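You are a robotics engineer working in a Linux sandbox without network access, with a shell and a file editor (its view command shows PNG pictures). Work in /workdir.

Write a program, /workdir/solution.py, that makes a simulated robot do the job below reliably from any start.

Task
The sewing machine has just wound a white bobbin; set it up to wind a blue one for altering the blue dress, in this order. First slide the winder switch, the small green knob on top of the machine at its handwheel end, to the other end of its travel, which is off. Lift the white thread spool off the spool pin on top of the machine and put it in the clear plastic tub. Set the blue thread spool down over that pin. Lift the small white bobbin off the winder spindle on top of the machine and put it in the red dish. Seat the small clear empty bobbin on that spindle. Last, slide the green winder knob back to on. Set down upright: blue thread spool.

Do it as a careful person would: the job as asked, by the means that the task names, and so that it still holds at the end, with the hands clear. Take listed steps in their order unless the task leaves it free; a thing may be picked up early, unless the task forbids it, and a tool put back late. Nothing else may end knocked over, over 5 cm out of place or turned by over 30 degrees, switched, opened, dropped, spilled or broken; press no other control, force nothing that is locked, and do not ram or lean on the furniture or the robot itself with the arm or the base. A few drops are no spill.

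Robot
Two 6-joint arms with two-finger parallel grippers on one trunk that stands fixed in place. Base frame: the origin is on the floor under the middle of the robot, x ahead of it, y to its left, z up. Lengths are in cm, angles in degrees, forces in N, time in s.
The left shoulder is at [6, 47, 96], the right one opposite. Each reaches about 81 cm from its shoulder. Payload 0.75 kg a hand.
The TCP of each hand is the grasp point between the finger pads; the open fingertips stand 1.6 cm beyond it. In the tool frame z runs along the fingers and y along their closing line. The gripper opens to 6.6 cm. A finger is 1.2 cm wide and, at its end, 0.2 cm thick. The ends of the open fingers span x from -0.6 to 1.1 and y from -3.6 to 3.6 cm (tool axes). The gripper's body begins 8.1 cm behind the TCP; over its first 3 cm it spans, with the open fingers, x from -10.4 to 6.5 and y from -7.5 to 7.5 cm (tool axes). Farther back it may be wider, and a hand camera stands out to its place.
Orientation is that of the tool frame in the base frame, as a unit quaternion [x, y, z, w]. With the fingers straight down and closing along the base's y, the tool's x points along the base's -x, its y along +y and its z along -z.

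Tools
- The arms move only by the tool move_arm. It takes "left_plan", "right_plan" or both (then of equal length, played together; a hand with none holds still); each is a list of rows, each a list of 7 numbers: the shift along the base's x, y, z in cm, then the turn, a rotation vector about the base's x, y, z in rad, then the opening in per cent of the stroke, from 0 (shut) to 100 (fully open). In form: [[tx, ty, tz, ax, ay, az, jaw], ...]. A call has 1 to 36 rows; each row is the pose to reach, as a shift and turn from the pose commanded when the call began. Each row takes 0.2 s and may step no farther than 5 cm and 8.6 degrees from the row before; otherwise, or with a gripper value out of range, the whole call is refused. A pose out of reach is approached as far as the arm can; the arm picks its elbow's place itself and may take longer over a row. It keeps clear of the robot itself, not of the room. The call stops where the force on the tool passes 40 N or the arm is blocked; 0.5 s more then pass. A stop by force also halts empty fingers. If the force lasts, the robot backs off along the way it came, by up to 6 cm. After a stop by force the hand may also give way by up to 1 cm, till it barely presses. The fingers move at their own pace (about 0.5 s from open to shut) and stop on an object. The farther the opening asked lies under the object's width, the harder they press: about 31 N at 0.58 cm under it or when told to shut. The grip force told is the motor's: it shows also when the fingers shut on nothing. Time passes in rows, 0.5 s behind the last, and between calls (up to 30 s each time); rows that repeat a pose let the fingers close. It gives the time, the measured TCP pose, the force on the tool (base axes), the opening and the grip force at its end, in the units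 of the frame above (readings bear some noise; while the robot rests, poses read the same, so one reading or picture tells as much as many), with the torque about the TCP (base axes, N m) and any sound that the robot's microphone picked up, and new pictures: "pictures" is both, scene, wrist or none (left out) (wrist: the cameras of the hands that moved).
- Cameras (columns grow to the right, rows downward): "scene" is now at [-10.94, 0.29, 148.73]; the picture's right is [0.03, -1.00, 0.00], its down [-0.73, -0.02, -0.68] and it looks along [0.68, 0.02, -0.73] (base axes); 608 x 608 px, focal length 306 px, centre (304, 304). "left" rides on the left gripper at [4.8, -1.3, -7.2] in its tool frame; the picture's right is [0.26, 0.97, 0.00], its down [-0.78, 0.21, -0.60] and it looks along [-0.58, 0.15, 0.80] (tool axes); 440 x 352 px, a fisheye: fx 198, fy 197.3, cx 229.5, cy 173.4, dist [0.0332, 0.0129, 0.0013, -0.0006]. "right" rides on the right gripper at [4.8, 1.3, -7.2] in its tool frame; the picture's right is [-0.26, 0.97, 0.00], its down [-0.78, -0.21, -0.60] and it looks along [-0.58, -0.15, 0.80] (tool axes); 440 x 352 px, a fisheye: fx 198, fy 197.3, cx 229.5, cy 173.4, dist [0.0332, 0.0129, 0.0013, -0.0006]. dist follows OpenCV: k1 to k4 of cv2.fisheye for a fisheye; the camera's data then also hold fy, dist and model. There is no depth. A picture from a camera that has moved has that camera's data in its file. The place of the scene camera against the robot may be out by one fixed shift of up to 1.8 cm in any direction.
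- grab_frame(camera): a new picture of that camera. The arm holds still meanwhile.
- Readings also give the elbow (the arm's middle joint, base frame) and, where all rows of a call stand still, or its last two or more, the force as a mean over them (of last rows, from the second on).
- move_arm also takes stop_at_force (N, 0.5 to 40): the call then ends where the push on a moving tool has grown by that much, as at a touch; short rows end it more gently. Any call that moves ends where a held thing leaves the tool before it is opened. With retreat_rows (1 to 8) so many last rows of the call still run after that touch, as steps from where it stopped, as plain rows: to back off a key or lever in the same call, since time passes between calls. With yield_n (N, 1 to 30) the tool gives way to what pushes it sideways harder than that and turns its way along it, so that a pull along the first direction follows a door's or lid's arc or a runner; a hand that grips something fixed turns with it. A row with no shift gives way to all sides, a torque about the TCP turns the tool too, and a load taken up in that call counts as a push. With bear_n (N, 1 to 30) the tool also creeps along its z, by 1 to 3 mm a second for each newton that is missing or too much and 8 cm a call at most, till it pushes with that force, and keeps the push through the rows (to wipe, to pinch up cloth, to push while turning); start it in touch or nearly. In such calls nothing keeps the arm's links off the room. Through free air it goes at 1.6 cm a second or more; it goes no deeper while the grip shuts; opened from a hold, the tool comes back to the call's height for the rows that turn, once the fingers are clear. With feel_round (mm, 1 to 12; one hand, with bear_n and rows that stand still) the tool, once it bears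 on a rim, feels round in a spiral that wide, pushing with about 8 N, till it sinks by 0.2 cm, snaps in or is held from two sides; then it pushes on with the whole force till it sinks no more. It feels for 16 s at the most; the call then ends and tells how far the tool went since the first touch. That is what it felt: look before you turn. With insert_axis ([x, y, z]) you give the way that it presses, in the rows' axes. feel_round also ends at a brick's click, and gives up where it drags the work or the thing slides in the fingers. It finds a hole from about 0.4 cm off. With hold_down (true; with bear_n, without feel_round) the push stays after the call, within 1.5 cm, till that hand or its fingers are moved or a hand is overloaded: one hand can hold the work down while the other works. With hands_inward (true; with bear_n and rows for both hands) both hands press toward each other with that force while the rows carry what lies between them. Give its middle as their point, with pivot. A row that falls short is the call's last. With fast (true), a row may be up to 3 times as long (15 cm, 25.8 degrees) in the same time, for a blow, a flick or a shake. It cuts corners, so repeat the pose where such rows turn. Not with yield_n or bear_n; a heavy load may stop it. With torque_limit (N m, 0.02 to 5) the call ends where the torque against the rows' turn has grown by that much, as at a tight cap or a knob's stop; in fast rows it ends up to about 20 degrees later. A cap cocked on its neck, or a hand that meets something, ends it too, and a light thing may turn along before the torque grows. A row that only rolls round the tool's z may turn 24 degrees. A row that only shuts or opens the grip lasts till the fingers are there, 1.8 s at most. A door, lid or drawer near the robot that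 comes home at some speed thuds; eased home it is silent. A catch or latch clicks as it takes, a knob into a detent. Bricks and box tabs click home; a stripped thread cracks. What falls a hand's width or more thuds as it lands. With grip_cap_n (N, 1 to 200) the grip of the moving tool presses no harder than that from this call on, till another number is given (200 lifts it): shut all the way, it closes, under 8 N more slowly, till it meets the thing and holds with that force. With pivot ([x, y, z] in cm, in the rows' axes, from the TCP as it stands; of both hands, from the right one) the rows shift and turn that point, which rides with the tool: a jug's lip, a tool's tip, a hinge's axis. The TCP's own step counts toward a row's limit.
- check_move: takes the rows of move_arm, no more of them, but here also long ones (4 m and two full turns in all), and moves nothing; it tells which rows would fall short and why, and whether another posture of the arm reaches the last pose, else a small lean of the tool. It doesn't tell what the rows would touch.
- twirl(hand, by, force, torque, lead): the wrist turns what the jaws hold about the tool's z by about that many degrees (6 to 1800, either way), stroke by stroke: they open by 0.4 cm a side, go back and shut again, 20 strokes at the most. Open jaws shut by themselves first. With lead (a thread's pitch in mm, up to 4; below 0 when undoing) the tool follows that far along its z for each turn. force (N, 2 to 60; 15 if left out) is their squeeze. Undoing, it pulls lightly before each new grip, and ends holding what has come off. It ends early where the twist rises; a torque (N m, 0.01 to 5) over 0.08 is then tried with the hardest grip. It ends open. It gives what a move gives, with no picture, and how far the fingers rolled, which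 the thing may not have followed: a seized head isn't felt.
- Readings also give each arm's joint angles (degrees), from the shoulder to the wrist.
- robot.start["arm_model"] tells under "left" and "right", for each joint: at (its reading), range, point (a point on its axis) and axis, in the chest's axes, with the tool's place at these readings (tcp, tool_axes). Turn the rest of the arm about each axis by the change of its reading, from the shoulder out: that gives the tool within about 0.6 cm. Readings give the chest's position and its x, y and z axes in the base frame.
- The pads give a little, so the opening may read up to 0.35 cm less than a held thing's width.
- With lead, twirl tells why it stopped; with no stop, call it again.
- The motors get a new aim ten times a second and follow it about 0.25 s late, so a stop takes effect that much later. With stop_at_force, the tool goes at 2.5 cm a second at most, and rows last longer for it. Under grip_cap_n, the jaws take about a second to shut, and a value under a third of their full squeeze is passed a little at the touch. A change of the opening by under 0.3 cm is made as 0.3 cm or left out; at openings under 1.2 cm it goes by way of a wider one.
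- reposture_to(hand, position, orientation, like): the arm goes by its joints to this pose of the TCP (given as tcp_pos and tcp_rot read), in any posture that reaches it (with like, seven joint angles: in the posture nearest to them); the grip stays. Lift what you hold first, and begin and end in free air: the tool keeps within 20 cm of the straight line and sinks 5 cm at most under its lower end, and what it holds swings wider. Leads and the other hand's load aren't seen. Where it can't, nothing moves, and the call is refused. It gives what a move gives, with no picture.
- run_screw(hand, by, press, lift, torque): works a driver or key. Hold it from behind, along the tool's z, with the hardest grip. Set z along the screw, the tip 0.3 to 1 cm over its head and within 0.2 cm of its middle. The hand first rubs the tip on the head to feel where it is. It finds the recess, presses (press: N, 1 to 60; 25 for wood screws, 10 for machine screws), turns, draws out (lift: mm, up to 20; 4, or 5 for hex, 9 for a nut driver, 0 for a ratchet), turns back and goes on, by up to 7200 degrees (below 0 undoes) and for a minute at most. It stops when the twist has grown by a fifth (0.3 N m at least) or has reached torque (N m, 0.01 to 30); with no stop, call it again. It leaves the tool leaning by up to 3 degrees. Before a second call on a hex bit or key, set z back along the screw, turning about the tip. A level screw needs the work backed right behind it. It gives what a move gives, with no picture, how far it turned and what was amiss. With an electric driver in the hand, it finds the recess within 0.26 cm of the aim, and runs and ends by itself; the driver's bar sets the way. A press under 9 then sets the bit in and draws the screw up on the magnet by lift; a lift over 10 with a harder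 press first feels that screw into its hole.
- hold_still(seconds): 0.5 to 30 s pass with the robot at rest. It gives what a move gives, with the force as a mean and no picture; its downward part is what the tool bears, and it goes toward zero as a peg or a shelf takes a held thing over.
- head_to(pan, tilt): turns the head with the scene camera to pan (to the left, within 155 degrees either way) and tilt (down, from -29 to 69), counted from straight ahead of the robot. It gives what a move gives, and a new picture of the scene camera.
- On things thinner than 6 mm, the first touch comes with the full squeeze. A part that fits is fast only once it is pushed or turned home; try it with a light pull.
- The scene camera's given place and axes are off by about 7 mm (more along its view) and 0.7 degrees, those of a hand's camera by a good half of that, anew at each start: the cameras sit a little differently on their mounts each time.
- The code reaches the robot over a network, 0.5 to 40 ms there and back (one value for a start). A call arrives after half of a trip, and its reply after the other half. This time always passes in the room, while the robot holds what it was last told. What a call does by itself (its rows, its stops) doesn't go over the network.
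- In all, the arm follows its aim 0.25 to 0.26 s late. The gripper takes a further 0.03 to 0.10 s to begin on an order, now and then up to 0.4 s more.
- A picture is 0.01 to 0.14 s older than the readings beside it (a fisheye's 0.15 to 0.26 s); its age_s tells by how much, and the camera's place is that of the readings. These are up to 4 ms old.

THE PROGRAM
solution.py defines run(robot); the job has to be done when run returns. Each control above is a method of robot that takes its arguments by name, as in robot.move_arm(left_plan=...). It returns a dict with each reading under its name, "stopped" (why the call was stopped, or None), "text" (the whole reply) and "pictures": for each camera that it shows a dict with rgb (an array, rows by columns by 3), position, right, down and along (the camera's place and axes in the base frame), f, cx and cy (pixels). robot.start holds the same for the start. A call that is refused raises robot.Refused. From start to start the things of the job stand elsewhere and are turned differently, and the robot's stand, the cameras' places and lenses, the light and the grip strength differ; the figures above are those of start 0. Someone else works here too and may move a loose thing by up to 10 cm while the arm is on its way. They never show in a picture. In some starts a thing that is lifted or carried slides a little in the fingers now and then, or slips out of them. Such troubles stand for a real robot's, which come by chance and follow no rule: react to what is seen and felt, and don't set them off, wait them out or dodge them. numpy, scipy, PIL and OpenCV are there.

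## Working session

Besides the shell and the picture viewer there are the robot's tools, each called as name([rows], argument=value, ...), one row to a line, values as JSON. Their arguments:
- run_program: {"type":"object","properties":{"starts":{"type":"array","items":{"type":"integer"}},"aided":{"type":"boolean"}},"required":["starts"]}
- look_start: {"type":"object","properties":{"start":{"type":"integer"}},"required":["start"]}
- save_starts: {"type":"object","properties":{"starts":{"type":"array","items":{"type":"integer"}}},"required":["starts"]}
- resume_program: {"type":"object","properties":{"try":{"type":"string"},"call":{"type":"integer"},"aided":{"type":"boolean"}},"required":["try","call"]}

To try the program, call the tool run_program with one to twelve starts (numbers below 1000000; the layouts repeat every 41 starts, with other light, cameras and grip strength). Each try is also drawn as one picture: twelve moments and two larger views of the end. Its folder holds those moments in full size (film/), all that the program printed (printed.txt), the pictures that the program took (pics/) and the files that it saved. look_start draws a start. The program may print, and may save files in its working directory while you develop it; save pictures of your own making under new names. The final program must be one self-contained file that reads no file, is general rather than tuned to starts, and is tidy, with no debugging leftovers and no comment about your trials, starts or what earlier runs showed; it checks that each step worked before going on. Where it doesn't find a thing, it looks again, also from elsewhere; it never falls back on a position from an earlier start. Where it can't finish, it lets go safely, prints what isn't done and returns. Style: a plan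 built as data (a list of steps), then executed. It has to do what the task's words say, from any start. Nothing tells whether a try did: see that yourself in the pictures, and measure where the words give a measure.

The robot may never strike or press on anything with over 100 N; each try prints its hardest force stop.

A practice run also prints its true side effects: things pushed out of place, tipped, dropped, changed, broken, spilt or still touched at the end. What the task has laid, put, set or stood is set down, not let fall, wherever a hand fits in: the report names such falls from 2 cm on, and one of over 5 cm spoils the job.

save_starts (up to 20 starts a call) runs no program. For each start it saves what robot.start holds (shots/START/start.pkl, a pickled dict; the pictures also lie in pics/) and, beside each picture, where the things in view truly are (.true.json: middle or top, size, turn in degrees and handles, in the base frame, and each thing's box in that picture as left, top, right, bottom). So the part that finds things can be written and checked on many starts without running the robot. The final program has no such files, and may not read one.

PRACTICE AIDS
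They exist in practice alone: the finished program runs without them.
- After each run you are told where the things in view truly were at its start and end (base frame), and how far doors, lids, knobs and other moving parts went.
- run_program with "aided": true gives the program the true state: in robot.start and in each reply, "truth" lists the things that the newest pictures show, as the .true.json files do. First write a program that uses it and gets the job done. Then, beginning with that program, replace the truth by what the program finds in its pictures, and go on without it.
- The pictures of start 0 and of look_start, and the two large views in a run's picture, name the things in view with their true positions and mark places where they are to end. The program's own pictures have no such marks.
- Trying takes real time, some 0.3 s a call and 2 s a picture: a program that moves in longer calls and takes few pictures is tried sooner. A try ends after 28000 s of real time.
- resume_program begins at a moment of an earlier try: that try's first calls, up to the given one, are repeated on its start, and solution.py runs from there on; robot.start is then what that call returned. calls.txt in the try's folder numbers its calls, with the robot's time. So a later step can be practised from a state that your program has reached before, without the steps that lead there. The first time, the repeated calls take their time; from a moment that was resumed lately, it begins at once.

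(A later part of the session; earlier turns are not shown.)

```bash
cd /workdir; ls; ls dev dev/src runs; wc -l dev/src/*; cat dev/mk.sh; cat dev/src/a_geometry.py dev/src/b_models.py
```

```text
dev
pics
runs
shots
solution.py
start0
dev:
F.npy
G1.pkl
ba.py
data.py
e1.py
e2.py
e3.py
eng.py
fba.py
geo.py
kin.py
kit.py
lagan.py
lib.py
mk.sh
mock.py
model0.py
mont.py
rv.py
src
wrap.py

dev/src:
a_geometry.py
b_models.py
c_vision.py
d_arm.py
e_room.py
f_skills.py

runs:
003_start0
004_start16
004_start2
004_start4
005_start4
006_start4
   98 dev/src/a_geometry.py
  127 dev/src/b_models.py
  206 dev/src/c_vision.py
  330 dev/src/d_arm.py
   85 dev/src/e_room.py
  422 dev/src/f_skills.py
 1268 total
#!/bin/bash
cd /workdir; cat dev/src/*.py > solution.py; [ "$1" = final ] || cat dev/wrap.py >> solution.py; python -c "import ast;ast.parse(open('/workdir/solution.py').read())"; wc -l solution.py
"""Sets the sewing machine up to wind a blue bobbin.

Things are found by fitting their outlines to the pictures.  All places are kept in the
machine's frame: the origin is on the table under the winder spindle, x points to the
machine's back, y to its needle end and z up.  Lengths are in cm; poses are 4x4 matrices.
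"""
from collections import namedtuple
from functools import lru_cache
from itertools import product

import cv2
import numpy as np
from numpy.linalg import inv, norm
from scipy.ndimage import gaussian_filter1d
from scipy.spatial import ConvexHull
from scipy.spatial.transform import Rotation

DEG = np.pi / 180
UP = np.array([0.0, 0.0, 1.0])


class Trouble(Exception):
    """A step did not work out; it may be tried again."""


# ---------------------------------------------------------------- geometry

def about_y(angle):
    c, s = np.cos(angle), np.sin(angle)
    return np.array([[c, 0, s], [0, 1, 0], [-s, 0, c]])


def about_z(angle):
    c, s = np.cos(angle), np.sin(angle)
    return np.array([[c, -s, 0], [s, c, 0], [0, 0, 1]])


def pose(place=(0, 0, 0), turn=np.eye(3)):
    out = np.eye(4)
    out[:3, :3], out[:3, 3] = turn, place
    return out


def carried(frame, points):
    return np.asarray(points) @ frame[:3, :3].T + frame[:3, 3]


def rotvec(turn):
    return Rotation.from_matrix(turn[:3, :3]).as_rotvec()


def screw(twist):
    """The pose (or poses) that a twist of turn and shift leads to."""
    twist = np.asarray(twist, float)
    spin, shift = twist[..., :3], twist[..., 3:]
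    angle = norm(spin, axis=-1, keepdims=True) + 1e-6
    side = np.cross(spin, shift)
    out = np.zeros(twist.shape[:-1] + (4, 4))
    out[..., :3, :3] = Rotation.from_rotvec(spin).as_matrix()
    out[..., :3, 3] = (shift + side * 2 * (np.sin(angle / 2) / angle) ** 2
                       + np.cross(spin, side) * (angle - np.sin(angle)) / angle ** 3)
    out[..., 3, 3] = 1
    return out


def unscrew(frame):
    spin, place = rotvec(frame), frame[:3, 3]
    side = np.cross(spin, place)
    return np.r_[spin, place - side / 2 + np.cross(spin, side) / (12 - spin @ spin / 5)]


def doubt(turn, shift, about=(0, 0, 0)):
    """Covariance of a twist from its spreads in degrees and cm, each one number or three."""
    lever = np.eye(6)
    lever[3:, :3] = np.cross(np.eye(3), about)
    return lever @ np.diag(np.r_[np.ones(3) * turn * DEG, np.ones(3) * shift] ** 2 + 1e-10) @ lever.T


def raised(frame, height):
    return pose(UP * height) @ frame


def backed(tool, distance):
    """A tool pose drawn back along the fingers and a little upward."""
    return pose(distance * (0.3 * UP - 0.85 * tool[:3, 2])) @ tool


def pointing(heading, tilt):
    """Tool axes with the fingers tilted from straight down toward a heading (degrees)."""
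    return about_z(heading * DEG) @ about_y((180 - tilt) * DEG)


def swing(start, end):
    """The smallest turn that takes one unit vector to another."""
    axis = np.cross(start, end)
    return Rotation.from_rotvec(axis * np.arctan2(norm(axis), start @ end) / (norm(axis) + 1e-12)).as_matrix()


# ---------------------------------------------------------------- shapes

class Part:
    """A convex piece of one colour.  The colour None marks a piece that only hides others."""

    def __init__(self, colour, points):
        self.colour, self.points = colour, np.asarray(points, float)
        hull = ConvexHull(self.points)
        planes = hull.equations
        face, corner = np.nonzero(hull.neighbors > np.arange(len(planes))[:, None])
        other = hull.neighbors[face, corner]
        sharp = (planes[face, :3] * planes[other, :3]).sum(1) < 1 - 1e-7
        face, corner, other = face[sharp], corner[sharp], other[sharp]
        self.ends = hull.simplices[face, (corner + 1) % 3], hull.simplices[face, (corner + 2) % 3]
        self.sides = planes[face], planes[other]
        self.planes = planes[np.unique(planes.round(5), axis=0, return_index=True)[1]]
        self.middle = self.points.mean(0)
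        self.size = norm(self.points - self.middle, axis=1).max()

    def depth(self, eye, rays):
        """How far each ray goes before it meets the piece."""
        out = np.full(len(rays), np.inf)
        away = self.middle - eye
        near = away @ away - (rays @ away) ** 2 < self.size ** 2
        slope = rays[near] @ self.planes[:, :3].T + 1e-12
        reach = -(self.planes @ np.r_[eye, 1]) / slope
        enter = np.where(slope < 0, reach, -np.inf).max(1)
        leave = np.where(slope > 0, reach, np.inf).min(1)
        out[near] = np.where((0 < enter) & (enter < leave), enter, np.inf)
        return out

    def outline(self, eye, spacing):
        """Points of the silhouette, `spacing` rad apart, and their outward normals."""
        rim = (self.sides[0] @ np.r_[eye, 1] > 0) != (self.sides[1] @ np.r_[eye, 1] > 0)
        if not rim.any():
            return np.zeros((0, 3)), np.zeros((0, 3))
        a, b = (self.points[end[rim]] - eye for end in self.ends)
        normal = np.cross(a, b)
        span = np.arctan2(norm(normal, axis=1), (a * b).sum(1)) + 1e-12
        normal *= (-np.sign(normal @ (self.middle - eye)) / (norm(normal, axis=1) + 1e-12))[:, None]
        run = np.r_[0, np.cumsum(span)]
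        count = max(int(run[-1] / spacing), 12)
        at = (np.arange(count) + 0.5) * run[-1] / count
        edge = np.searchsorted(run, at) - 1
        share = ((at - run[edge]) / span[edge])[:, None]
        weight_a = (1 - share) * norm(b[edge], axis=1, keepdims=True)
        weight_b = share * norm(a[edge], axis=1, keepdims=True)
        return eye + (a[edge] * weight_a + b[edge] * weight_b) / (weight_a + weight_b), normal[edge]


def block(x, y, z, rounding=0.02):
    arc = np.linspace(0, np.pi / 2, 5)
    corner = np.array([[np.cos(a) * np.cos(b), np.sin(a) * np.cos(b), np.sin(b)]
                       for a in arc for b in arc[:-1]] + [UP])
    limits = np.array([x, y, z], float)
    half = np.ptp(limits, axis=1) / 2
    rounding = np.minimum(rounding, half - 1e-3)
    signs = np.array(list(product((-1, 1), repeat=3)))
    return (limits.mean(1) + signs[:, None] * (half - rounding + rounding * corner)).reshape(-1, 3)


def drum(centre, axis, *rings, sides=32):
    """A body of revolution about one of the axes, from rings of (level, radius)."""
    angle = np.arange(sides) * 2 * np.pi / sides
    points = np.vstack([np.c_[np.full(sides, level), radius * np.cos(angle), radius * np.sin(angle)]
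                        for level, radius in rings])
    return np.roll(points, axis, axis=1) + centre


def rod(colour, radius, low, high, at=(0, 0)):
    return Part(colour, drum((*at[:2], 0), 2, (low, radius), (high, radius)))


MACHINE_TOP = 28.14
Peg = namedtuple('Peg', 'seat tip')
PIN = Peg(np.array([2.0, 8.5, 28.3]), 33.5)
SPINDLE = Peg(np.array([0.0, 0.0, 28.4]), 29.95)
SWITCH = {'on': np.array([0.0, -2.72, 28.18]), 'off': np.array([-1.4, -2.72, 28.18])}

MACHINE = [
    Part('cream', block((-7.89, 8.79), (-6.04, 36.19), (0, 5.5), 1.12)),
    Part('cream', block((-7.93, 8.57), (-6, 36), (5.3, 7.33))),
    Part('cream', block((-6.21, 7.05), (-6.04, 6.35), (5, 26.93), 1.39)),
    Part('cream', block((-4.97, 5.78), (-5.5, 26.48), (19.13, MACHINE_TOP), 1.71)),
    Part('green', block((-4.44, 5.3), (18.45, 26.62), (14.13, 22), 1.13)),
    Part('green', block((-4.5, 5.35), (25, 27.28), (13.93, 27.59), 1.42)),
    Part('green', block((-6.24, -6.2), (-4.76, 5.21), (8.9, 25.37), 0.05)),
    Part('green', block((-7.2, -5.12), (7.08, 9.68), (20.38, 21.18), 0.3)),
    Part('green', drum((0.5, 0, 22.8), 1, (-8.41, 3.26), (-8.3, 3.5), (-8.06, 3.61),
                       (-7.81, 3.61), (-7.57, 3.5), (-7.46, 3.26))),
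    Part('red', block((-3.92, -1.95), (-7.14, -6.12), (9.59, 10.97), 0.27)),
    *(Part('cream', drum((0, 0.2, z), 0, (-7.23, 2.04), (-6.5, 2.04))) for z in (14.5, 22.1)),
    *(Part(None, drum((0, 0.2, z), 0, (-8.2, 1.8), (-7.2, 1.8))) for z in (14.5, 22.1)),
    rod('red', 1.87, 28.12, 28.23, PIN.seat),
    rod('metal', 0.21, 28.23, PIN.tip, PIN.seat),
    rod(None, 1.1, MACHINE_TOP, 28.4, SPINDLE.seat),
    rod('metal', 0.24, 28.4, SPINDLE.tip, SPINDLE.seat),
]
KNOB = [Part('green', block((-0.8, 0.8), (-0.59, 0.59), (0, 1.35), 0.23))]
TUB = [Part('pale', np.vstack([block((-6.5, 6.5), (-4.5, 4.5), (4.9, 5), 0.8),
                               block((-5.9, 5.9), (-3.9, 3.9), (0, 0.1), 0.8)]))]
DISH = [Part('red', drum((0, 0, 0), 2, (0, 3.4), (2.6, 4), (3, 4)) * (1.25, 1, 1))]


def capped(radius, height, bore):
    return [rod('lit', radius, height - 0.005, height), rod('dark', bore, height, height + 0.005)]


WHITE_SPOOL = [rod('pale', 1.39, 0, 4.195), *capped(1.4, 4.2, 0.3)]
BLUE_SPOOL = [rod('pale', 1.4, 0, 0.27), rod('blue', 1.38, 0.27, 3.93), rod('pale', 1.4, 3.93, 4.195), *capped(1.4, 4.2, 0.3)]
WHITE_BOBBIN = [rod('pale', 1.0, 0, 1.195), *capped(1.025, 1.2, 0.3)]
CLEAR_BOBBIN = [rod('pale', 1.025, 0, 0.1), rod('pale', 0.45, 0.1, 1.1), rod('pale', 1.025, 1.1, 1.195), *capped(1.025, 1.2, 0.3)]

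FINGER = np.array([(0.71, 0.02, 1.68), (-0.26, 0.02, 1.67), (0.71, 0.25, 1.68), (-0.26, 0.25, 1.67),
                   (1.72, 0.58, -3.7), (1.72, 2.45, -3.4), (-2.73, 0.69, -5.21), (-2.73, 2.5, -5.21),
                   (1.5, 0.75, -5.5), (1.5, 2.5, -5.5)])
KNUCKLE = drum((1.63, 0, -4.9), 1, (0.75, 0.98), (2.67, 0.98), sides=16)
FINGER_ROOT = np.array(list(product((-1.99, 1.77), (0.78, 2.73), (-5.4, -7.5))))


@lru_cache(maxsize=None)
def fingers(width):
    """Both fingers in the tool frame at an opening."""
    return [Part('dark', (points + (0, width / 2, 0)) * (1, side, 1))
            for side in (-1, 1) for points in (FINGER, KNUCKLE, FINGER_ROOT)]
```

```bash
cd /workdir; cat dev/src/c_vision.py dev/wrap.py
```

```text
# ---------------------------------------------------------------- pictures

# How a colour stands out from its neighbours in (brightness, greenness, blueness); the first that applies counts.
CUES = {'blue': (0, 0, 1), 'green': (0, 1, 0), 'red': (0, -0.7, 0), 'dark': (-1, 0, 0),
        'metal': (-1.3, 0, 0), 'cream': (1, 0, 0)}

Outline = namedtuple('Outline', 'points normals cues owners')
Fit = namedtuple('Fit', 'pose cov share count')


def cue(inside, outside):
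    """The change to expect across a border; zero stands for any change at all."""
    for colour, mix in CUES.items():
        if colour in (inside, outside):
            return np.array(mix) * (1 if colour == inside else -1)
    return np.array({('lit', 'pale'): (1, 0, 0), ('pale', 'lit'): (-1, 0, 0)}.get((inside, outside), (0, 0, 0)))


def contrast(change, cues):
    return np.where(cues.any(-1), (change * cues).sum(-1), norm(change, axis=-1))


def sample(image, pixels):
    pixels = pixels.astype(np.float32)
    return cv2.remap(image, pixels[..., 0], pixels[..., 1], cv2.INTER_LINEAR, borderMode=cv2.BORDER_REPLICATE)


class View:
    """One picture.  Poses given to it and by it are in the camera's frame."""

    def __init__(self, picture):
        self.lens = picture
        self.camera = pose(picture['position'], np.c_[picture['right'], picture['down'], picture['along']])
        self.fisheye = picture.get('model') == 'fisheye'
        self.pixel = 1 / picture['f']
        self.rgb = picture['rgb'].astype(np.float32)
        red, green, blue = np.moveaxis(np.log(cv2.GaussianBlur(self.rgb, (0, 0), 0.7) + 12), 2, 0)
        self.tones = np.dstack([red + green / 1.5, (green - red) / 0.22, (blue - red) / 0.4])
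        self.blurred = {}
        self.clear = np.zeros(red.shape, np.uint8)
        self.clear[2:-2, 2:-2] = 1
        if self.fisheye:
            rows, columns = np.indices(red.shape)
            self.clear[np.hypot(columns - picture['cx'], rows - picture['cy']) > 222] = 0
            self.clear[318:] = 0

    def project(self, points):
        lens, x, y, z = self.lens, points[..., 0], points[..., 1], points[..., 2]
        if self.fisheye:
            off = np.hypot(x, y) + 1e-9
            angle = np.arctan2(off, z)
            scale = angle * np.polyval(np.r_[lens['dist'][::-1], 1], angle * angle) / off
        else:
            scale = 1 / np.maximum(z, 1e-3)
        return np.stack([lens['cx'] + lens['f'] * scale * x,
                         lens['cy'] + lens.get('fy', lens['f']) * scale * y], -1)

    def shows(self, pixels):
        index = np.clip(pixels + 0.5, 0, np.array(self.clear.shape[::-1]) - 1).astype(int)
        return self.clear[index[..., 1], index[..., 0]] > 0

    def cover(self, parts, frame, margin):
        """Leaves out the pixels of these parts, and `margin` more around them."""
        mask = np.zeros_like(self.clear)
        for part in parts:
            points, _ = part.outline(inv(frame)[:3, 3], 3 * self.pixel)
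            if len(points):
                pixels = np.clip(self.project(carried(frame, points)), -2000, 2000)
                pixels = pixels[np.argsort(np.arctan2(*(pixels - pixels.mean(0)).T))]
                cv2.fillPoly(mask, [pixels.round().astype(np.int32)], 1)
        disc = cv2.getStructuringElement(cv2.MORPH_ELLIPSE, (2 * margin + 1,) * 2)
        self.clear = self.clear & (1 - cv2.dilate(mask, disc))

    def outline(self, parts, frame, backdrop, spacing, others=()):
        """The borders between colours that these parts show; `others` are (parts, frame) that may hide them."""
        eye = inv(frame)[:3, 3]
        drawn = [(*part.outline(eye, spacing * self.pixel * (0.5 if part.size < 2.7 else 1)), index)
                 for index, part in enumerate(parts) if part.colour]
        points, normals = (np.vstack([piece[k] for piece in drawn]) for k in (0, 1))
        owners = np.concatenate([np.full(len(piece[0]), piece[2]) for piece in drawn])
        sight = (points - eye) / norm(points - eye, axis=1, keepdims=True)

        colours = np.array([part.colour or '' for part in parts] + [''] * sum(len(hiding) for hiding, _ in others))

        def met(offset):
            """The part and the colour seen so many pixels outside each point; '' where something hides it."""
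            rays = sight + normals * offset * self.pixel
            rays /= norm(rays, axis=1, keepdims=True)
            depths = [part.depth(eye, rays) for part in parts]
            for hiding, where in others:
                into = inv(where) @ frame
                depths += [part.depth(carried(into, eye), rays @ into[:3, :3].T) for part in hiding]
            first, depth = np.argmin(depths, 0), np.min(depths, 0)
            colour = np.where((colours[first] == '') & (depth > norm(points - eye, axis=1)), 'any', colours[first])
            return first, np.where(np.isinf(depth), backdrop, colour)

        own = colours[owners]
        inside, beside, beyond = met(-1.2)[1], met(0.1)[1], met(1.5)[1]
        keep = (met(-0.1)[0] == owners) & (inside == own) & (beside == beyond) & (beside != own) & (beside != '')
        cues = np.array([cue(a, b) for a, b in zip(own[keep], beside[keep])]).reshape(-1, 3)
        return Outline(points[keep], normals[keep], cues, owners[keep])

    def trace(self, outline, frame):
        """The outline's pixels, and the picture's unit vectors across it."""
        points, normals = carried(frame, outline.points), outline.normals @ frame[:3, :3].T
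        pixels = self.project(points)
        along = self.project(points + 1e-3 * np.cross(normals, points)) - pixels
        across = along[:, ::-1] * (-1, 1) / norm(along, axis=1, keepdims=True)
        outward = self.project(points + 1e-2 * normals) - pixels
        return pixels, across * np.sign((across * outward).sum(1))[:, None]

    def slopes(self, outline, frame, pixels, across):
        """How far each point moves across the outline for each part of a twist."""
        moved = [self.project(carried(frame @ screw(1e-4 * unit), outline.points)) for unit in np.eye(6)]
        return ((np.array(moved) - pixels) * across).sum(2).T / 1e-4

    def marks(self, outline, frames, across, blur):
        """For each pose and point, how well the picture bears the outline out (NaN where it can't be seen)."""
        if blur not in self.blurred:
            self.blurred[blur] = cv2.GaussianBlur(self.tones, (0, 0), 0.5 * blur)
        pixels = self.project(outline.points @ np.swapaxes(frames[:, :3, :3], 1, 2) + frames[:, None, :3, 3])
        inner, outer = pixels - across * blur, pixels + across * blur
        change = sample(self.blurred[blur], inner) - sample(self.blurred[blur], outer)
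        seen = self.shows(inner) & self.shows(outer)
        return np.where(seen, np.clip(contrast(change, outline.cues), -0.5, 1), np.nan)

    def edges(self, pixels, across, cues, reach):
        """For each point, the offset of the best edge within reach and its strength (0 for none)."""
        steps = np.arange(-reach - 3, reach + 3.1, 0.5)
        line = pixels[:, None] + across[:, None] * steps[:, None]
        along = (across[:, ::-1] * (-1, 1))[:, None]
        tones, rgb = (sum(sample(image, line + k * along) for k in (-1, 0, 1)) / 3 for image in (self.tones, self.rgb))
        at = np.arange(6, len(steps) - 6)
        step = contrast(tones[:, at - 3] - tones[:, at + 3], cues[:, None])
        hue = rgb[:, at + 4] - rgb[:, at - 4]
        hue /= norm(hue, axis=2, keepdims=True) + 1e-6
        gradient = gaussian_filter1d(rgb, 1.2, axis=1, order=1)
        before, here, after = ((gradient[:, at + k] * hue).sum(2) for k in (-1, 0, 1))
        seen = self.shows(line)
        peak = (here >= before) & (here > after) & (here > 0) & (step > 0.2) & seen[:, at - 4] & seen[:, at + 4]
        strength = np.where(peak, np.minimum(step, 1), 0)
        best = (strength * np.exp(-(steps[at] / reach) ** 2)).argmax(1)
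        pick = np.arange(len(pixels)), best
        nudge = 0.25 * (before - after)[pick] / np.minimum((before - 2 * here + after)[pick], -1e-6)
        return steps[at][best] + np.clip(nudge, -0.3, 0.3), strength[pick]

    def seek(self, outline, frame, cov):
        """The twist, within the doubt `cov`, that lays the outline best on the picture; coarse to fine."""
        pixels, across = self.trace(outline, frame)
        root = np.linalg.cholesky(cov)
        seen = self.shows(pixels)
        if seen.sum() < 5:
            return np.zeros(6)
        spread = np.sqrt(((self.slopes(outline, frame, pixels, across)[seen] @ root) ** 2).sum(1).mean())
        dice, kept, scale = np.random.default_rng(0), np.zeros((1, 6)), 1.3
        while spread * scale > 1.5:
            count = int(np.clip(150 * spread * scale, 500, 4000))
            tries = np.vstack([kept, kept[np.arange(count) % len(kept)] + scale * dice.normal(size=(count, 6))])
            blur = int(np.clip(spread * scale / 3, 2, 6))
            marks = self.marks(outline, frame @ screw(tries @ root.T), across, blur)
            score = np.nan_to_num(marks, nan=0.15).mean(1) - 0.002 * (tries ** 2).sum(1)
            kept, scale = tries[np.argsort(-score)[:10]], scale * 0.45
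        return root @ kept[0]

    def fit(self, parts, guess, cov, backdrop='any', others=()):
        """The pose near `guess` at which the parts' outline lies on the picture's edges."""
        frame = guess @ screw(self.seek(self.outline(parts, guess, backdrop, 6, others), guess, cov))
        stiffness = inv(cov)
        for reach in (5, 3, 2, 2):
            outline = self.outline(parts, frame, backdrop, 3, others)
            pixels, across = self.trace(outline, frame)
            seen = self.shows(pixels - 2 * across) & self.shows(pixels + 2 * across)
            if seen.sum() < 8:
                return Fit(guess, cov, 0.0, 0)
            slopes = self.slopes(outline, frame, pixels, across)[seen]
            offset, strength = self.edges(pixels[seen], across[seen], outline.cues[seen], reach)
            strayed, twist = unscrew(inv(guess) @ frame), np.zeros(6)
            for width in np.maximum(reach * 0.6 ** np.arange(1, 8), 0.6):
                weight = strength / (1 + ((offset - slopes @ twist) / width) ** 2) ** 2
                known = stiffness + slopes.T @ (slopes * weight[:, None])
                twist = np.linalg.solve(known, slopes.T @ (weight * offset) - stiffness @ strayed)
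            frame = guess @ screw(strayed + twist)
        agreed = (np.abs(offset - slopes @ twist) < 1.2) & (strength > 0)
        return Fit(frame, inv(known), agreed.mean(), len(agreed))

    def scan(self, parts, ground, area, yaws, step, blur, rest=np.eye(4), backdrop='dark'):
        """The likeliest poses on the plane z = 0 of `ground`, within an area of (x limits, y limits)."""
        cell = np.arange(-7.5, 8) * step
        shifts = np.array([pose((x, y, 0)) for x, y in product(cell, cell)])
        found = []
        for x, y in product(*(np.arange(low + 8 * step, high + 8 * step, 16 * step) for low, high in area)):
            if not self.shows(self.project(carried(ground, shifts[::17, :3, 3] + (x, y, 0)))).any():
                continue
            for yaw in yaws:
                spot = pose((x, y, 0), about_z(yaw * DEG)) @ rest
                outline = self.outline(parts, ground @ spot, backdrop, 3 * blur)
                if len(outline.points) < 8:
                    continue
                marks = self.marks(outline, ground @ shifts @ spot, self.trace(outline, ground @ spot)[1], blur)
                marks = np.nan_to_num(marks, nan=0.1)
                weight = np.bincount(outline.owners)[outline.owners] ** -0.5
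                score = marks @ weight / weight.sum()
                found.append((score.max(), shifts[score.argmax()] @ spot))
        return sorted(found, key=lambda entry: -entry[0])




# ======== practice harness ========
import pickle, time, traceback, sys, os
np.set_printoptions(suppress=True, linewidth=200, precision=2)
_LOG=[]; _TXT=[]; _FITS=[]; _NP=[0]; _CALLS=[0]
def _say(*a): _TXT.append(' '.join(str(x) for x in a))
class _Rob:
    def __init__(s,r): s.r=r; s.start=r.start; s.Refused=r.Refused; _LOG.append(('start',{},r.start))
    def __getattr__(s,n):
        def f(**k):
            r=getattr(s.r,n)(**k); _LOG.append((n,k,dict(r))); _CALLS[0]+=1
            if r.get('stopped'): _say('  !! stopped',r['stopped'],'|',r['text'][:300])
            for l in r['text'].split('\n'):
                if 'sound' in l.lower() or 'heard' in l.lower(): _say('  ~~',l[:200])
            return r
        return f
def _wrap(o,n,after):
    f=getattr(o,n) if not isinstance(o,dict) else o[n]
    def g(*a,**k):
        r=f(*a,**k); after(r,*a,**k); return r
    if isinstance(o,dict): o[n]=g
    else: setattr(o,n,g)
def _pname(parts): return {len(MACHINE):'machine',len(MACHINE)+1:'machine',6:'fingers'}.get(len(parts),'/'.join(str(p.colour) for p in parts))
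def _fit(r,v,parts,guess,cov,backdrop='any',others=()):
    idx=next((i for i in range(len(_LOG)-1,-1,-1) if any(p is v.lens for p in _LOG[i][2].get('pictures',{}).values())),-1)
    d=inv(guess)@r.pose
    mv=norm(carried(d,(0,4,29))-(0,4,29)) if len(parts)>10 else d[:3,3]
    _say(f'    fit#{len(_FITS)} call{idx} {_pname(parts)} share {r.share:.2f} n {r.count} moved',np.round(mv,2),rotvec(d)/DEG)
    pk=lambda P:[(p.colour,p.points.astype(np.float32)) for p in P] if len(P)<9 else ('M',len(P),P[-1].colour,P[-1].points.astype(np.float32))
    _FITS.append(dict(call=idx,cam=[k for k,p in _LOG[idx][2]['pictures'].items() if p is v.lens][0],parts=pk(parts),guess=guess,cov=cov,backdrop=backdrop,others=[(pk(p),f) for p,f in others],clear=np.packbits(v.clear),res=tuple(r)))
_wrap(View,'fit',_fit)
def _fol(r,a,track,free=True):
    T=a.tool; W=a.tool_at(track[-1],a.state); rep=_LOG[-1][2]
    _say(f'  {a.side[0]} call{_CALLS[0]} t{rep["t"]:.0f} n{len(track)}{"" if free else " C"} at',T[:3,3],'err',T[:3,3]-W[:3,3],'dq',(a.joints-track[-1])/DEG,'w',a.width,'F',rep[a.side+'_contact_force'])
_wrap(Arm,'follow',_fol)
def _look(r,a):
    s=''
    if a.load: s=f'load {a.load.name} grip {carried(a.load.pose,UP*a.load.kind.grip)} tilt {np.degrees(np.arccos(-a.load.pose[2,2])):.1f} foot {foot(a)} axis {(a.tool@a.load.pose)[:2,2]/DEG}'
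    _say(f'  look {r} tool',a.tool[:3,3],'off',a.state[:6]/DEG,'left',a.state[16:19]/DEG,a.state[19:],s)
_wrap(Arm,'look',_look)
_wrap(Arm,'grip',lambda r,a,o,**k:_say(f'  grip call{_CALLS[0]}',round(o,2),'->',a.width,_LOG[-1][2][a.side+'_grasp_force']))
_G=globals()
_wrap(_G,'choose',lambda r,a,*x,**k:_say('  choose',r if not isinstance(r,np.ndarray) else r[:3,3]))
_wrap(_G,'sight',lambda r,a,t,*x,**k:_say('  sight',t.name,r,None if t.pose is None else t.pose[:3,3]))
_wrap(_G,'spot_things',lambda r,a,*x,**k:_say('  spotted',{t.name:t.pose[:3,3] for t in a.room.things.values() if t.pose is not None}))
def _enter(n):
    f=_G[n]
    def g(*a,**k):
        _say('==',n,f'call{_CALLS[0]}',[getattr(x,'name',getattr(x,'side','')) for x in a])
        try: return f(*a,**k)
        except Trouble as e: _say('  XX',n,e); raise
    _G[n]=g
for _n in ('wake','take','stand_in','thread_onto','let_go','survey','set_down','read_switch'):
    if _n in _G: _enter(_n)
_run=run
def run(robot):
    t0=time.process_time()
    try: _run(_Rob(robot))
    except Exception: traceback.print_exc(file=sys.stdout); _say(traceback.format_exc())
    finally:
        print('calls',_CALLS[0],'cpu %.0f'%(time.process_time()-t0),'troubles',[l[5:] for l in _TXT if l.startswith('  XX')][:8])
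        open('log.txt','w').write('\n'.join(_TXT)); pickle.dump((_LOG,_FITS),open('log.pkl','wb'))
```

```bash
cd /workdir; cat dev/src/d_arm.py
```

```text
# ---------------------------------------------------------------- arms

UPPER_ARM, FOREARM, HAND, STROKE = np.array([5.955, 0, 30]), 30.0, 19.974, 6.6
SHOULDERS = {'left': (6, 47, 96), 'right': (6, -47, 96)}
EASY_JOINTS = np.array([(-150, 150), (-85, 68), (25, 170), (-165, 165), (12, 122), (-168, 168)]) * DEG
EASY_MARGINS = np.array([10, 10, 28, 20, 18, 15]) * DEG
LINK_WEIGHTS = np.array([7.8, 7.8, 8.8])


def chain(joints):
    """From the shoulder: the tool pose, the elbow, the wrist, and gravity's torque on each joint (N m)."""
    waist = about_z(joints[0])
    upper = waist @ about_y(joints[1])
    fore = upper @ about_y(joints[2])
    rolled = fore @ about_z(joints[3])
    tool = rolled @ about_y(joints[4]) @ about_z(joints[5])
    elbow = upper @ UPPER_ARM
    wrist = elbow + FOREARM * fore[:, 2]
    centres = np.array([elbow / 2, (elbow + wrist) / 2, wrist + tool @ (-1.5, 0, 8)])
    axes = np.array([UP, waist[:, 1], waist[:, 1], fore[:, 2], rolled[:, 1], tool[:, 2]])
    shoulder, forearm, hand = (LINK_WEIGHTS[k:] @ (centres[k:] - joint) for k, joint in enumerate((0, elbow, wrist)))
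    moments = np.array([shoulder, shoulder, forearm, hand, hand, hand]) / 100
    torques = axes[:, 1] * moments[:, 0] - axes[:, 0] * moments[:, 1]
    return pose(wrist + HAND * tool[:, 2], tool), elbow, wrist, torques


def unchain(tool):
    """The joint angles for a tool pose seen from the shoulder; out of reach, those of the stretched arm."""
    wrist = tool[:3, 3] - HAND * tool[:3, 2]
    upper, crook = norm(UPPER_ARM), np.arctan2(UPPER_ARM[0], UPPER_ARM[2])
    bend = np.arccos(np.clip((wrist @ wrist - upper ** 2 - FOREARM ** 2) / (2 * upper * FOREARM), -1, 1))
    waist = np.arctan2(wrist[1], wrist[0])
    shoulder = (np.arctan2(norm(wrist[:2]), wrist[2]) - crook
                - np.arctan2(FOREARM * np.sin(bend), upper + FOREARM * np.cos(bend)))
    rest = (about_z(waist) @ about_y(shoulder + bend + crook)).T @ tool[:3, :3]
    return np.array([waist, shoulder, bend + crook, np.arctan2(rest[1, 2], rest[0, 2]),
                     np.arccos(np.clip(rest[2, 2], -1, 1)), np.arctan2(rest[2, 1], -rest[2, 0])])


@lru_cache(maxsize=None)
def hand_points(width):
    """Points on the hand's surface in the tool frame."""
    tips = FINGER[[0, 1, 2, 3, 2, 3]]
    roots = FINGER[[4, 6, 5, 7, 9, 7]]
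    finger = np.vstack([tips + (roots - tips) * share for share in np.linspace(0, 1, 7)] + [KNUCKLE[::3]])
    body = [*product((-3.2, 0, 3.2), np.linspace(-7.5, 7.5, 9), (-7.3, -11.5)),
            *product((4.2, 6.5), (-2.4, 0, 2.4), (-6.6, -8.8, -11)),
            *product((-10.6, -8, -5.5), (-2.4, 0, 2.4), (-8.1, -13))]
    return np.vstack([(finger + (0, width / 2, 0)) * (1, side, 1) for side in (-1, 1)] + [body])


class Lag:
    """Learns how far the joints come to rest from their command, by their load and the way they last moved.

    The state has four gains a joint, then a twist for what is not known of the commanded pose itself.
    """

    def __init__(self):
        gains = [(0, 0, -0.15, 0), (0, 0.1, -0.4, -0.09), (0, 0.2, -0.3, -0.05),
                 (0, -1.7, -0.2, 0), (0, -0.9, -0.2, 0), (0, 0, -0.2, 0)]
        spreads = [(0.05, 0, 0.08, 0), (0.2, 0.04, 0.2, 0.04), (0.2, 0.06, 0.12, 0.03),
                   (0.2, 0.6, 0.08, 0.05), (0.2, 0.4, 0.08, 0.05), (0.2, 0.4, 0.08, 0)]
        self.state = np.r_[np.ravel(gains) * DEG, np.zeros(6)]
        self.cov = np.diag(np.r_[np.ravel(spreads) * DEG, np.zeros(6)] ** 2)
        self.forget(0.2, 0.15)

    def forget(self, turn, shift):
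        self.state[24:] = self.cov[24:] = self.cov[:, 24:] = 0
        self.cov[24:, 24:] = doubt(turn, shift)

    @staticmethod
    def terms(joints, ways):
        tool, _, _, torques = chain(joints)
        moves = [chain(joints + 1e-5 * unit)[0] for unit in np.eye(6)]
        jacobian = np.array([np.r_[rotvec(moved @ inv(tool)), moved[:3, 3] - tool[:3, 3]] for moved in moves]).T / 1e-5
        own = np.c_[np.ones(6), torques, ways, ways * np.abs(torques)]
        return np.c_[(np.eye(6)[:, :, None] * own).reshape(6, 24), np.linalg.pinv(jacobian, 1e-3)]

    def expected(self, joints, ways):
        return self.terms(joints, ways) @ self.state

    def learn(self, joints, ways, lags, travel):
        self.cov[:24, :24] += np.diag(np.tile([1, 0, 0.3, 0], 6)) * DEG ** 2 * (0.0005 + 0.01 * min(norm(travel), 1))
        self.cov[24:, 24:] += doubt(0.01, 0.005)
        terms = self.terms(joints, ways)[ways != 0]
        noise = terms[:, 24:] @ doubt(0.13, 0.045) @ terms[:, 24:].T + np.eye(len(terms)) * (0.06 * DEG) ** 2
        gain = self.cov @ terms.T @ inv(terms @ self.cov @ terms.T + noise)
        self.state = self.state + gain @ (lags[ways != 0] - terms @ self.state)
        self.cov = self.cov - gain @ terms @ self.cov


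class Dropped(Trouble):
    """A held thing has left the fingers."""


class Arm:
    """One arm.  It learns from its camera where its hand truly is, and moves that hand in the machine's frame."""

    # The state: joint offsets, joint give per N m, the machine's x, y, z and yaw, and a leftover twist of the tool.
    OFFSETS, GIVE, STAND, LEFTOVER = slice(0, 6), slice(6, 12), slice(12, 16), slice(16, 22)

    def __init__(self, room, side):
        self.room, self.side = room, side
        self.shoulder = pose(SHOULDERS[side])
        self.state = np.r_[np.zeros(12), room.stand, np.zeros(6)]
        self.cov = np.diag(np.r_[DEG * np.array([0.8, 0.8, 0.8, 3.5, 2, 2, 0, 0.08, 0.12, 0.5, 0.5, 0]),
                                 1.5, 1.5, 0.7, 0.8 * DEG, np.zeros(6)] ** 2)
        self.drift = doubt(0.2, 0.08)
        self.cov[self.LEFTOVER, self.LEFTOVER] = self.drift
        self.lag = Lag()
        self.load = self.mount = self.view = None
        self.read(room.robot.start)
        self.command, self.opening, self.home = self.reading, STROKE, self.joints
        self.last_look = self.joints

    # -- where the hand is

    def read(self, reply):
        self.reading = pose(reply[self.side + '_tcp_pos'], Rotation.from_quat(reply[self.side + '_tcp_rot']).as_matrix())
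        self.joints = unchain(inv(self.shoulder) @ self.reading)
        self.width = reply[self.side + '_width']

    def base(self, state):
        """The shoulder's pose in the machine's frame."""
        return inv(pose(state[self.STAND][:3], about_z(state[self.STAND][3]))) @ self.shoulder

    def tool_at(self, joints, state):
        true_joints = joints + state[self.OFFSETS] + state[self.GIVE] * chain(joints)[3]
        return self.base(state) @ chain(true_joints)[0] @ screw(state[self.LEFTOVER])

    @property
    def tool(self):
        return self.tool_at(self.joints, self.state)

    def joints_for(self, tool):
        joints = unchain(inv(self.base(self.state)) @ tool @ screw(-self.state[self.LEFTOVER]))
        joints -= self.state[self.OFFSETS]
        return joints - self.state[self.GIVE] * chain(joints)[3]

    def ground(self, state):
        """The machine's pose in the camera's frame."""
        return inv(self.tool_at(self.joints, state) @ self.mount)

    def look(self):
        """Takes a picture, and brings the hand's place and that of its load up to date."""
        picture = self.room.robot.grab_frame(camera=self.side)['pictures'][self.side]
        view = self.view = View(picture)
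        if self.mount is None:
            self.find_mount(view)
        view.cover(fingers(round(self.width, 1)), inv(self.mount), 4)
        if self.load:
            self.find_load(view)
        return self.find_self(view)

    def find_mount(self, view):
        fit = view.fit(fingers(round(self.width, 2)), inv(view.camera) @ self.reading, doubt(0.4, 0.4))
        if fit.share < 0.6:
            raise Trouble(f'the {self.side} camera does not show its fingers clearly')
        self.mount = inv(fit.pose)

    def find_load(self, view):
        thing, guess = self.load, inv(self.mount) @ self.load.pose
        grip = carried(inv(thing.pose), thing.kind.pad)
        fits = []
        for turn, shift in ((3, 0.15), (10, 0.5), (25, 0.9)):
            fits.append(view.fit(thing.parts, guess, doubt((1, turn, 0), (shift, 0.05, shift), grip)))
            if fits[-1].share > 0.75:
                break
        fit = max(fits, key=lambda fit: fit.share - 0.08 * norm(unscrew(inv(guess) @ fit.pose)))
        if fit.share > 0.45:
            thing.pose = self.mount @ fit.pose

    def find_self(self, view):
        kept = np.exp(-norm(self.joints - self.last_look) / 0.8)
        self.last_look = self.joints
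        fade = np.ones(len(self.state))
        fade[self.LEFTOVER] = kept
        self.state, self.cov = self.state * fade, self.cov * np.outer(fade, fade)
        self.cov[self.LEFTOVER, self.LEFTOVER] += self.drift * (1.05 - kept ** 2)
        guess = self.ground(self.state)
        slopes = np.array([unscrew(inv(guess) @ self.ground(self.state + 1e-4 * unit)) / 1e-4
                           for unit in np.eye(len(self.state))]).T
        prior = slopes @ self.cov @ slopes.T
        others = [(thing.parts, inv(self.mount) @ thing.pose if thing is self.load else guess @ thing.pose)
                  for thing in self.room.things.values() if thing is self.load or thing.on_machine]
        fit = view.fit(self.room.landmarks(), guess, prior, others=others)
        if fit.count < 40 or fit.share < 0.5:
            return False
        gain = self.cov @ slopes.T @ inv(prior)
        for _ in range(3):
            self.state = self.state + gain @ unscrew(inv(self.ground(self.state)) @ fit.pose)
        self.cov = self.cov + gain @ (fit.cov - prior) @ gain.T
        return True

    # -- what it can do

    def room_for(self, joints, width, boxes):
        """The least gap between the arm, with its load, and the boxes."""
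        base = self.base(self.state)
        tool, elbow, wrist, _ = chain(joints + self.state[self.OFFSETS])
        points = hand_points(round(width, 1))
        low = points[:, 2] > -0.7
        if self.load:
            held = carried(self.load.pose, self.load.hull)
            points, low = np.vstack([points, held]), np.r_[low, np.ones(len(held), bool)]
        links = np.vstack([np.linspace(elbow, wrist, 7), np.linspace(wrist, carried(tool, (0, 0, -13)), 3)])
        gaps = boxes.gaps(carried(base, np.vstack([carried(tool, points), links])))
        gaps[-len(links):] -= 4
        gaps[np.ix_(np.nonzero(low)[0], boxes.bearing)] += 1.5
        return gaps.min()

    def ease(self, tools, width, boxes):
        """How well the arm can take all these poses: 1 is with ease, below 0 not at all."""
        postures = np.array([self.joints_for(tool) for tool in tools])
        ease = (np.minimum(postures - EASY_JOINTS[:, 0], EASY_JOINTS[:, 1] - postures) / EASY_MARGINS).min()
        if ease < 0 or np.abs(np.diff(postures, axis=0)).max(initial=0) > 60 * DEG:
            return min(ease, -0.01)
        return min(ease, 1, *((self.room_for(joints, width, boxes) - 0.3) / 1.2 for joints in postures))

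    def route(self, goal, boxes):
        """Postures that lead to the goal, clear of the boxes."""
        width = max(self.width, self.opening)
        ends = [self.room_for(joints, width, boxes) for joints in (self.joints, goal)]

        def cost(stops):
            legs = [np.linspace(a, b, 3 + int(np.abs(b - a).max() / (4 * DEG))) for a, b in zip(stops, stops[1:])]
            path = np.vstack(legs)
            places = np.array([chain(joints)[0][:3, 3] for joints in path])
            wanted = np.minimum(3.5, np.minimum(ends[0] - 0.2 + 0.25 * norm(places - places[0], axis=1),
                                                ends[1] - 0.2 + 0.25 * norm(places - places[-1], axis=1)))
            short = max(0, max(need - self.room_for(joints, width, boxes) for joints, need in zip(path, wanted)))
            return short * 200 + norm(np.diff(places, axis=0), axis=1).sum() + 10 * norm(np.diff(path, axis=0), axis=1).sum(), short

        def above(joints, back, height):
            tool = self.tool_at(joints, self.state)
            inward = (self.base(self.state)[:3, 3] - tool[:3, 3]) * (1, 1, 0)
            return self.joints_for(pose(back * inward / norm(inward) + UP * max(height - tool[2, 3], 2)) @ tool)

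        options = [[self.joints, goal]]
        if cost(options[0])[1] > 0:
            lifts = list(product((0, 6, 13), (0, 16, 33, 39)))
            options += [[self.joints, above(joints, *lift), goal]
                        for joints in (self.joints, goal, (self.joints + goal) / 2) for lift in lifts]
            options += [[self.joints, above(self.joints, *lift), above(goal, *lift), goal] for lift in lifts]
            dice = np.random.default_rng(0)
            options += [[self.joints, above(self.joints + (goal - self.joints) * dice.random(6), *lift), goal]
                        for lift in lifts * 3]
        options = [stops for stops in options
                   if all(((EASY_JOINTS[:, 0] < via) & (via < EASY_JOINTS[:, 1])).all() for via in stops[1:-1])]
        (_, short), stops = min(((cost(stops), stops) for stops in options), key=lambda entry: entry[0])
        if short > 2:
            raise Trouble(f'the {self.side} arm finds no clear way')
        return stops[1:]

    # -- moving

    def send(self, commands, **options):
        """Plays commanded poses as rows."""
        for first in range(0, len(commands), 36):
            batch = commands[first:first + 36]
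            rows = [[*map(float, command[:3, 3] - self.command[:3, 3]),
                     *map(float, rotvec(command @ inv(self.command))), 100 * self.opening / STROKE] for command in batch]
            reply = self.room.robot.move_arm(**{self.side + '_plan': rows}, pictures='none', **options)
            self.read(reply)
            self.command = batch[-1]
            if reply['stopped']:
                self.command = self.reading
                self.lag.forget(1, 1)
            if self.load and self.width < 2 * self.load.kind.radius - 0.7:
                thing, self.load = self.load, None
                thing.pose = None
                raise Dropped(f'the {thing.name} left the fingers')
            if reply['stopped']:
                raise Trouble(f"the {self.side} arm stopped: {reply['stopped']}")

    def follow(self, track, free=True):
        """Leads the joints along a track with their lag made up for, then leaves them held by friction alone."""
        start = anchor = self.joints
        ways, aims = np.zeros(6), []
        for joints in track:
            turned = np.abs(joints - anchor) > 0.04 * DEG
            ways, anchor = np.where(turned, np.sign(joints - anchor), ways), np.where(turned, joints, anchor)
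            aims.append(joints - self.lag.expected(joints, ways))
        commands = [self.command]
        for aim in aims + [aims[-1], track[-1] - self.lag.expected(track[-1], np.zeros(6))]:
            last, command = commands[-1], self.shoulder @ chain(aim)[0]
            step = unscrew(inv(last) @ command)
            count = int(max(norm(step[3:]) / 4.5, norm(step[:3]) / (8 * DEG))) + 1
            commands += [last @ screw(step * k / count) for k in range(1, count)] + [command]
        self.send(commands[1:])
        if free:
            self.lag.learn(self.joints, ways, self.joints - aims[-1], track[-1] - start)

    @staticmethod
    def pacing(rows):
        """Shares of a move, row by row, that start and end softly."""
        share = np.linspace(0, 1, max(int(np.ceil(1.5 * rows)), 2) + 1)[1:]
        return share ** 2 * (3 - 2 * share)

    def travel(self, goal, skip=()):
        """Goes to a posture by a way that is clear of everything but the things to skip."""
        track, start = [], self.joints
        for stop in self.route(goal, self.room.boxes(skip)):
            length = norm(chain(stop)[0][:3, 3] - chain(start)[0][:3, 3])
            rows = max(length / 3.5, np.abs(stop - start).max() / (7 * DEG))
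            track += [start + (stop - start) * share for share in self.pacing(rows + 1)]
            start = stop
        self.follow(track)

    def slide(self, target, pace=1.2, free=True):
        """Moves the tool straight to a pose, at `pace` cm a row."""
        start = self.tool
        shift, spin = target[:3, 3] - start[:3, 3], rotvec(target @ inv(start))
        self.follow([self.joints_for(pose(start[:3, 3] + shift * share,
                                          Rotation.from_rotvec(spin * share).as_matrix() @ start[:3, :3]))
                     for share in self.pacing(max(norm(shift) / pace, norm(spin) / (4 * DEG)))], free)

    def settle(self, target, across=0.06, upward=0.1):
        """Moves to a pose, and corrects until the tool is within these distances of it."""
        for _ in range(5):
            miss = self.tool[:3, 3] - target[:3, 3]
            if norm(miss[:2]) < across and abs(miss[2]) < upward and norm(rotvec(target @ inv(self.tool))) < DEG:
                break
            self.slide(target)

    def grip(self, opening, rows=4, **options):
        self.opening = float(np.clip(opening, 0, STROKE))
        self.send([self.command] * rows, **options)
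```

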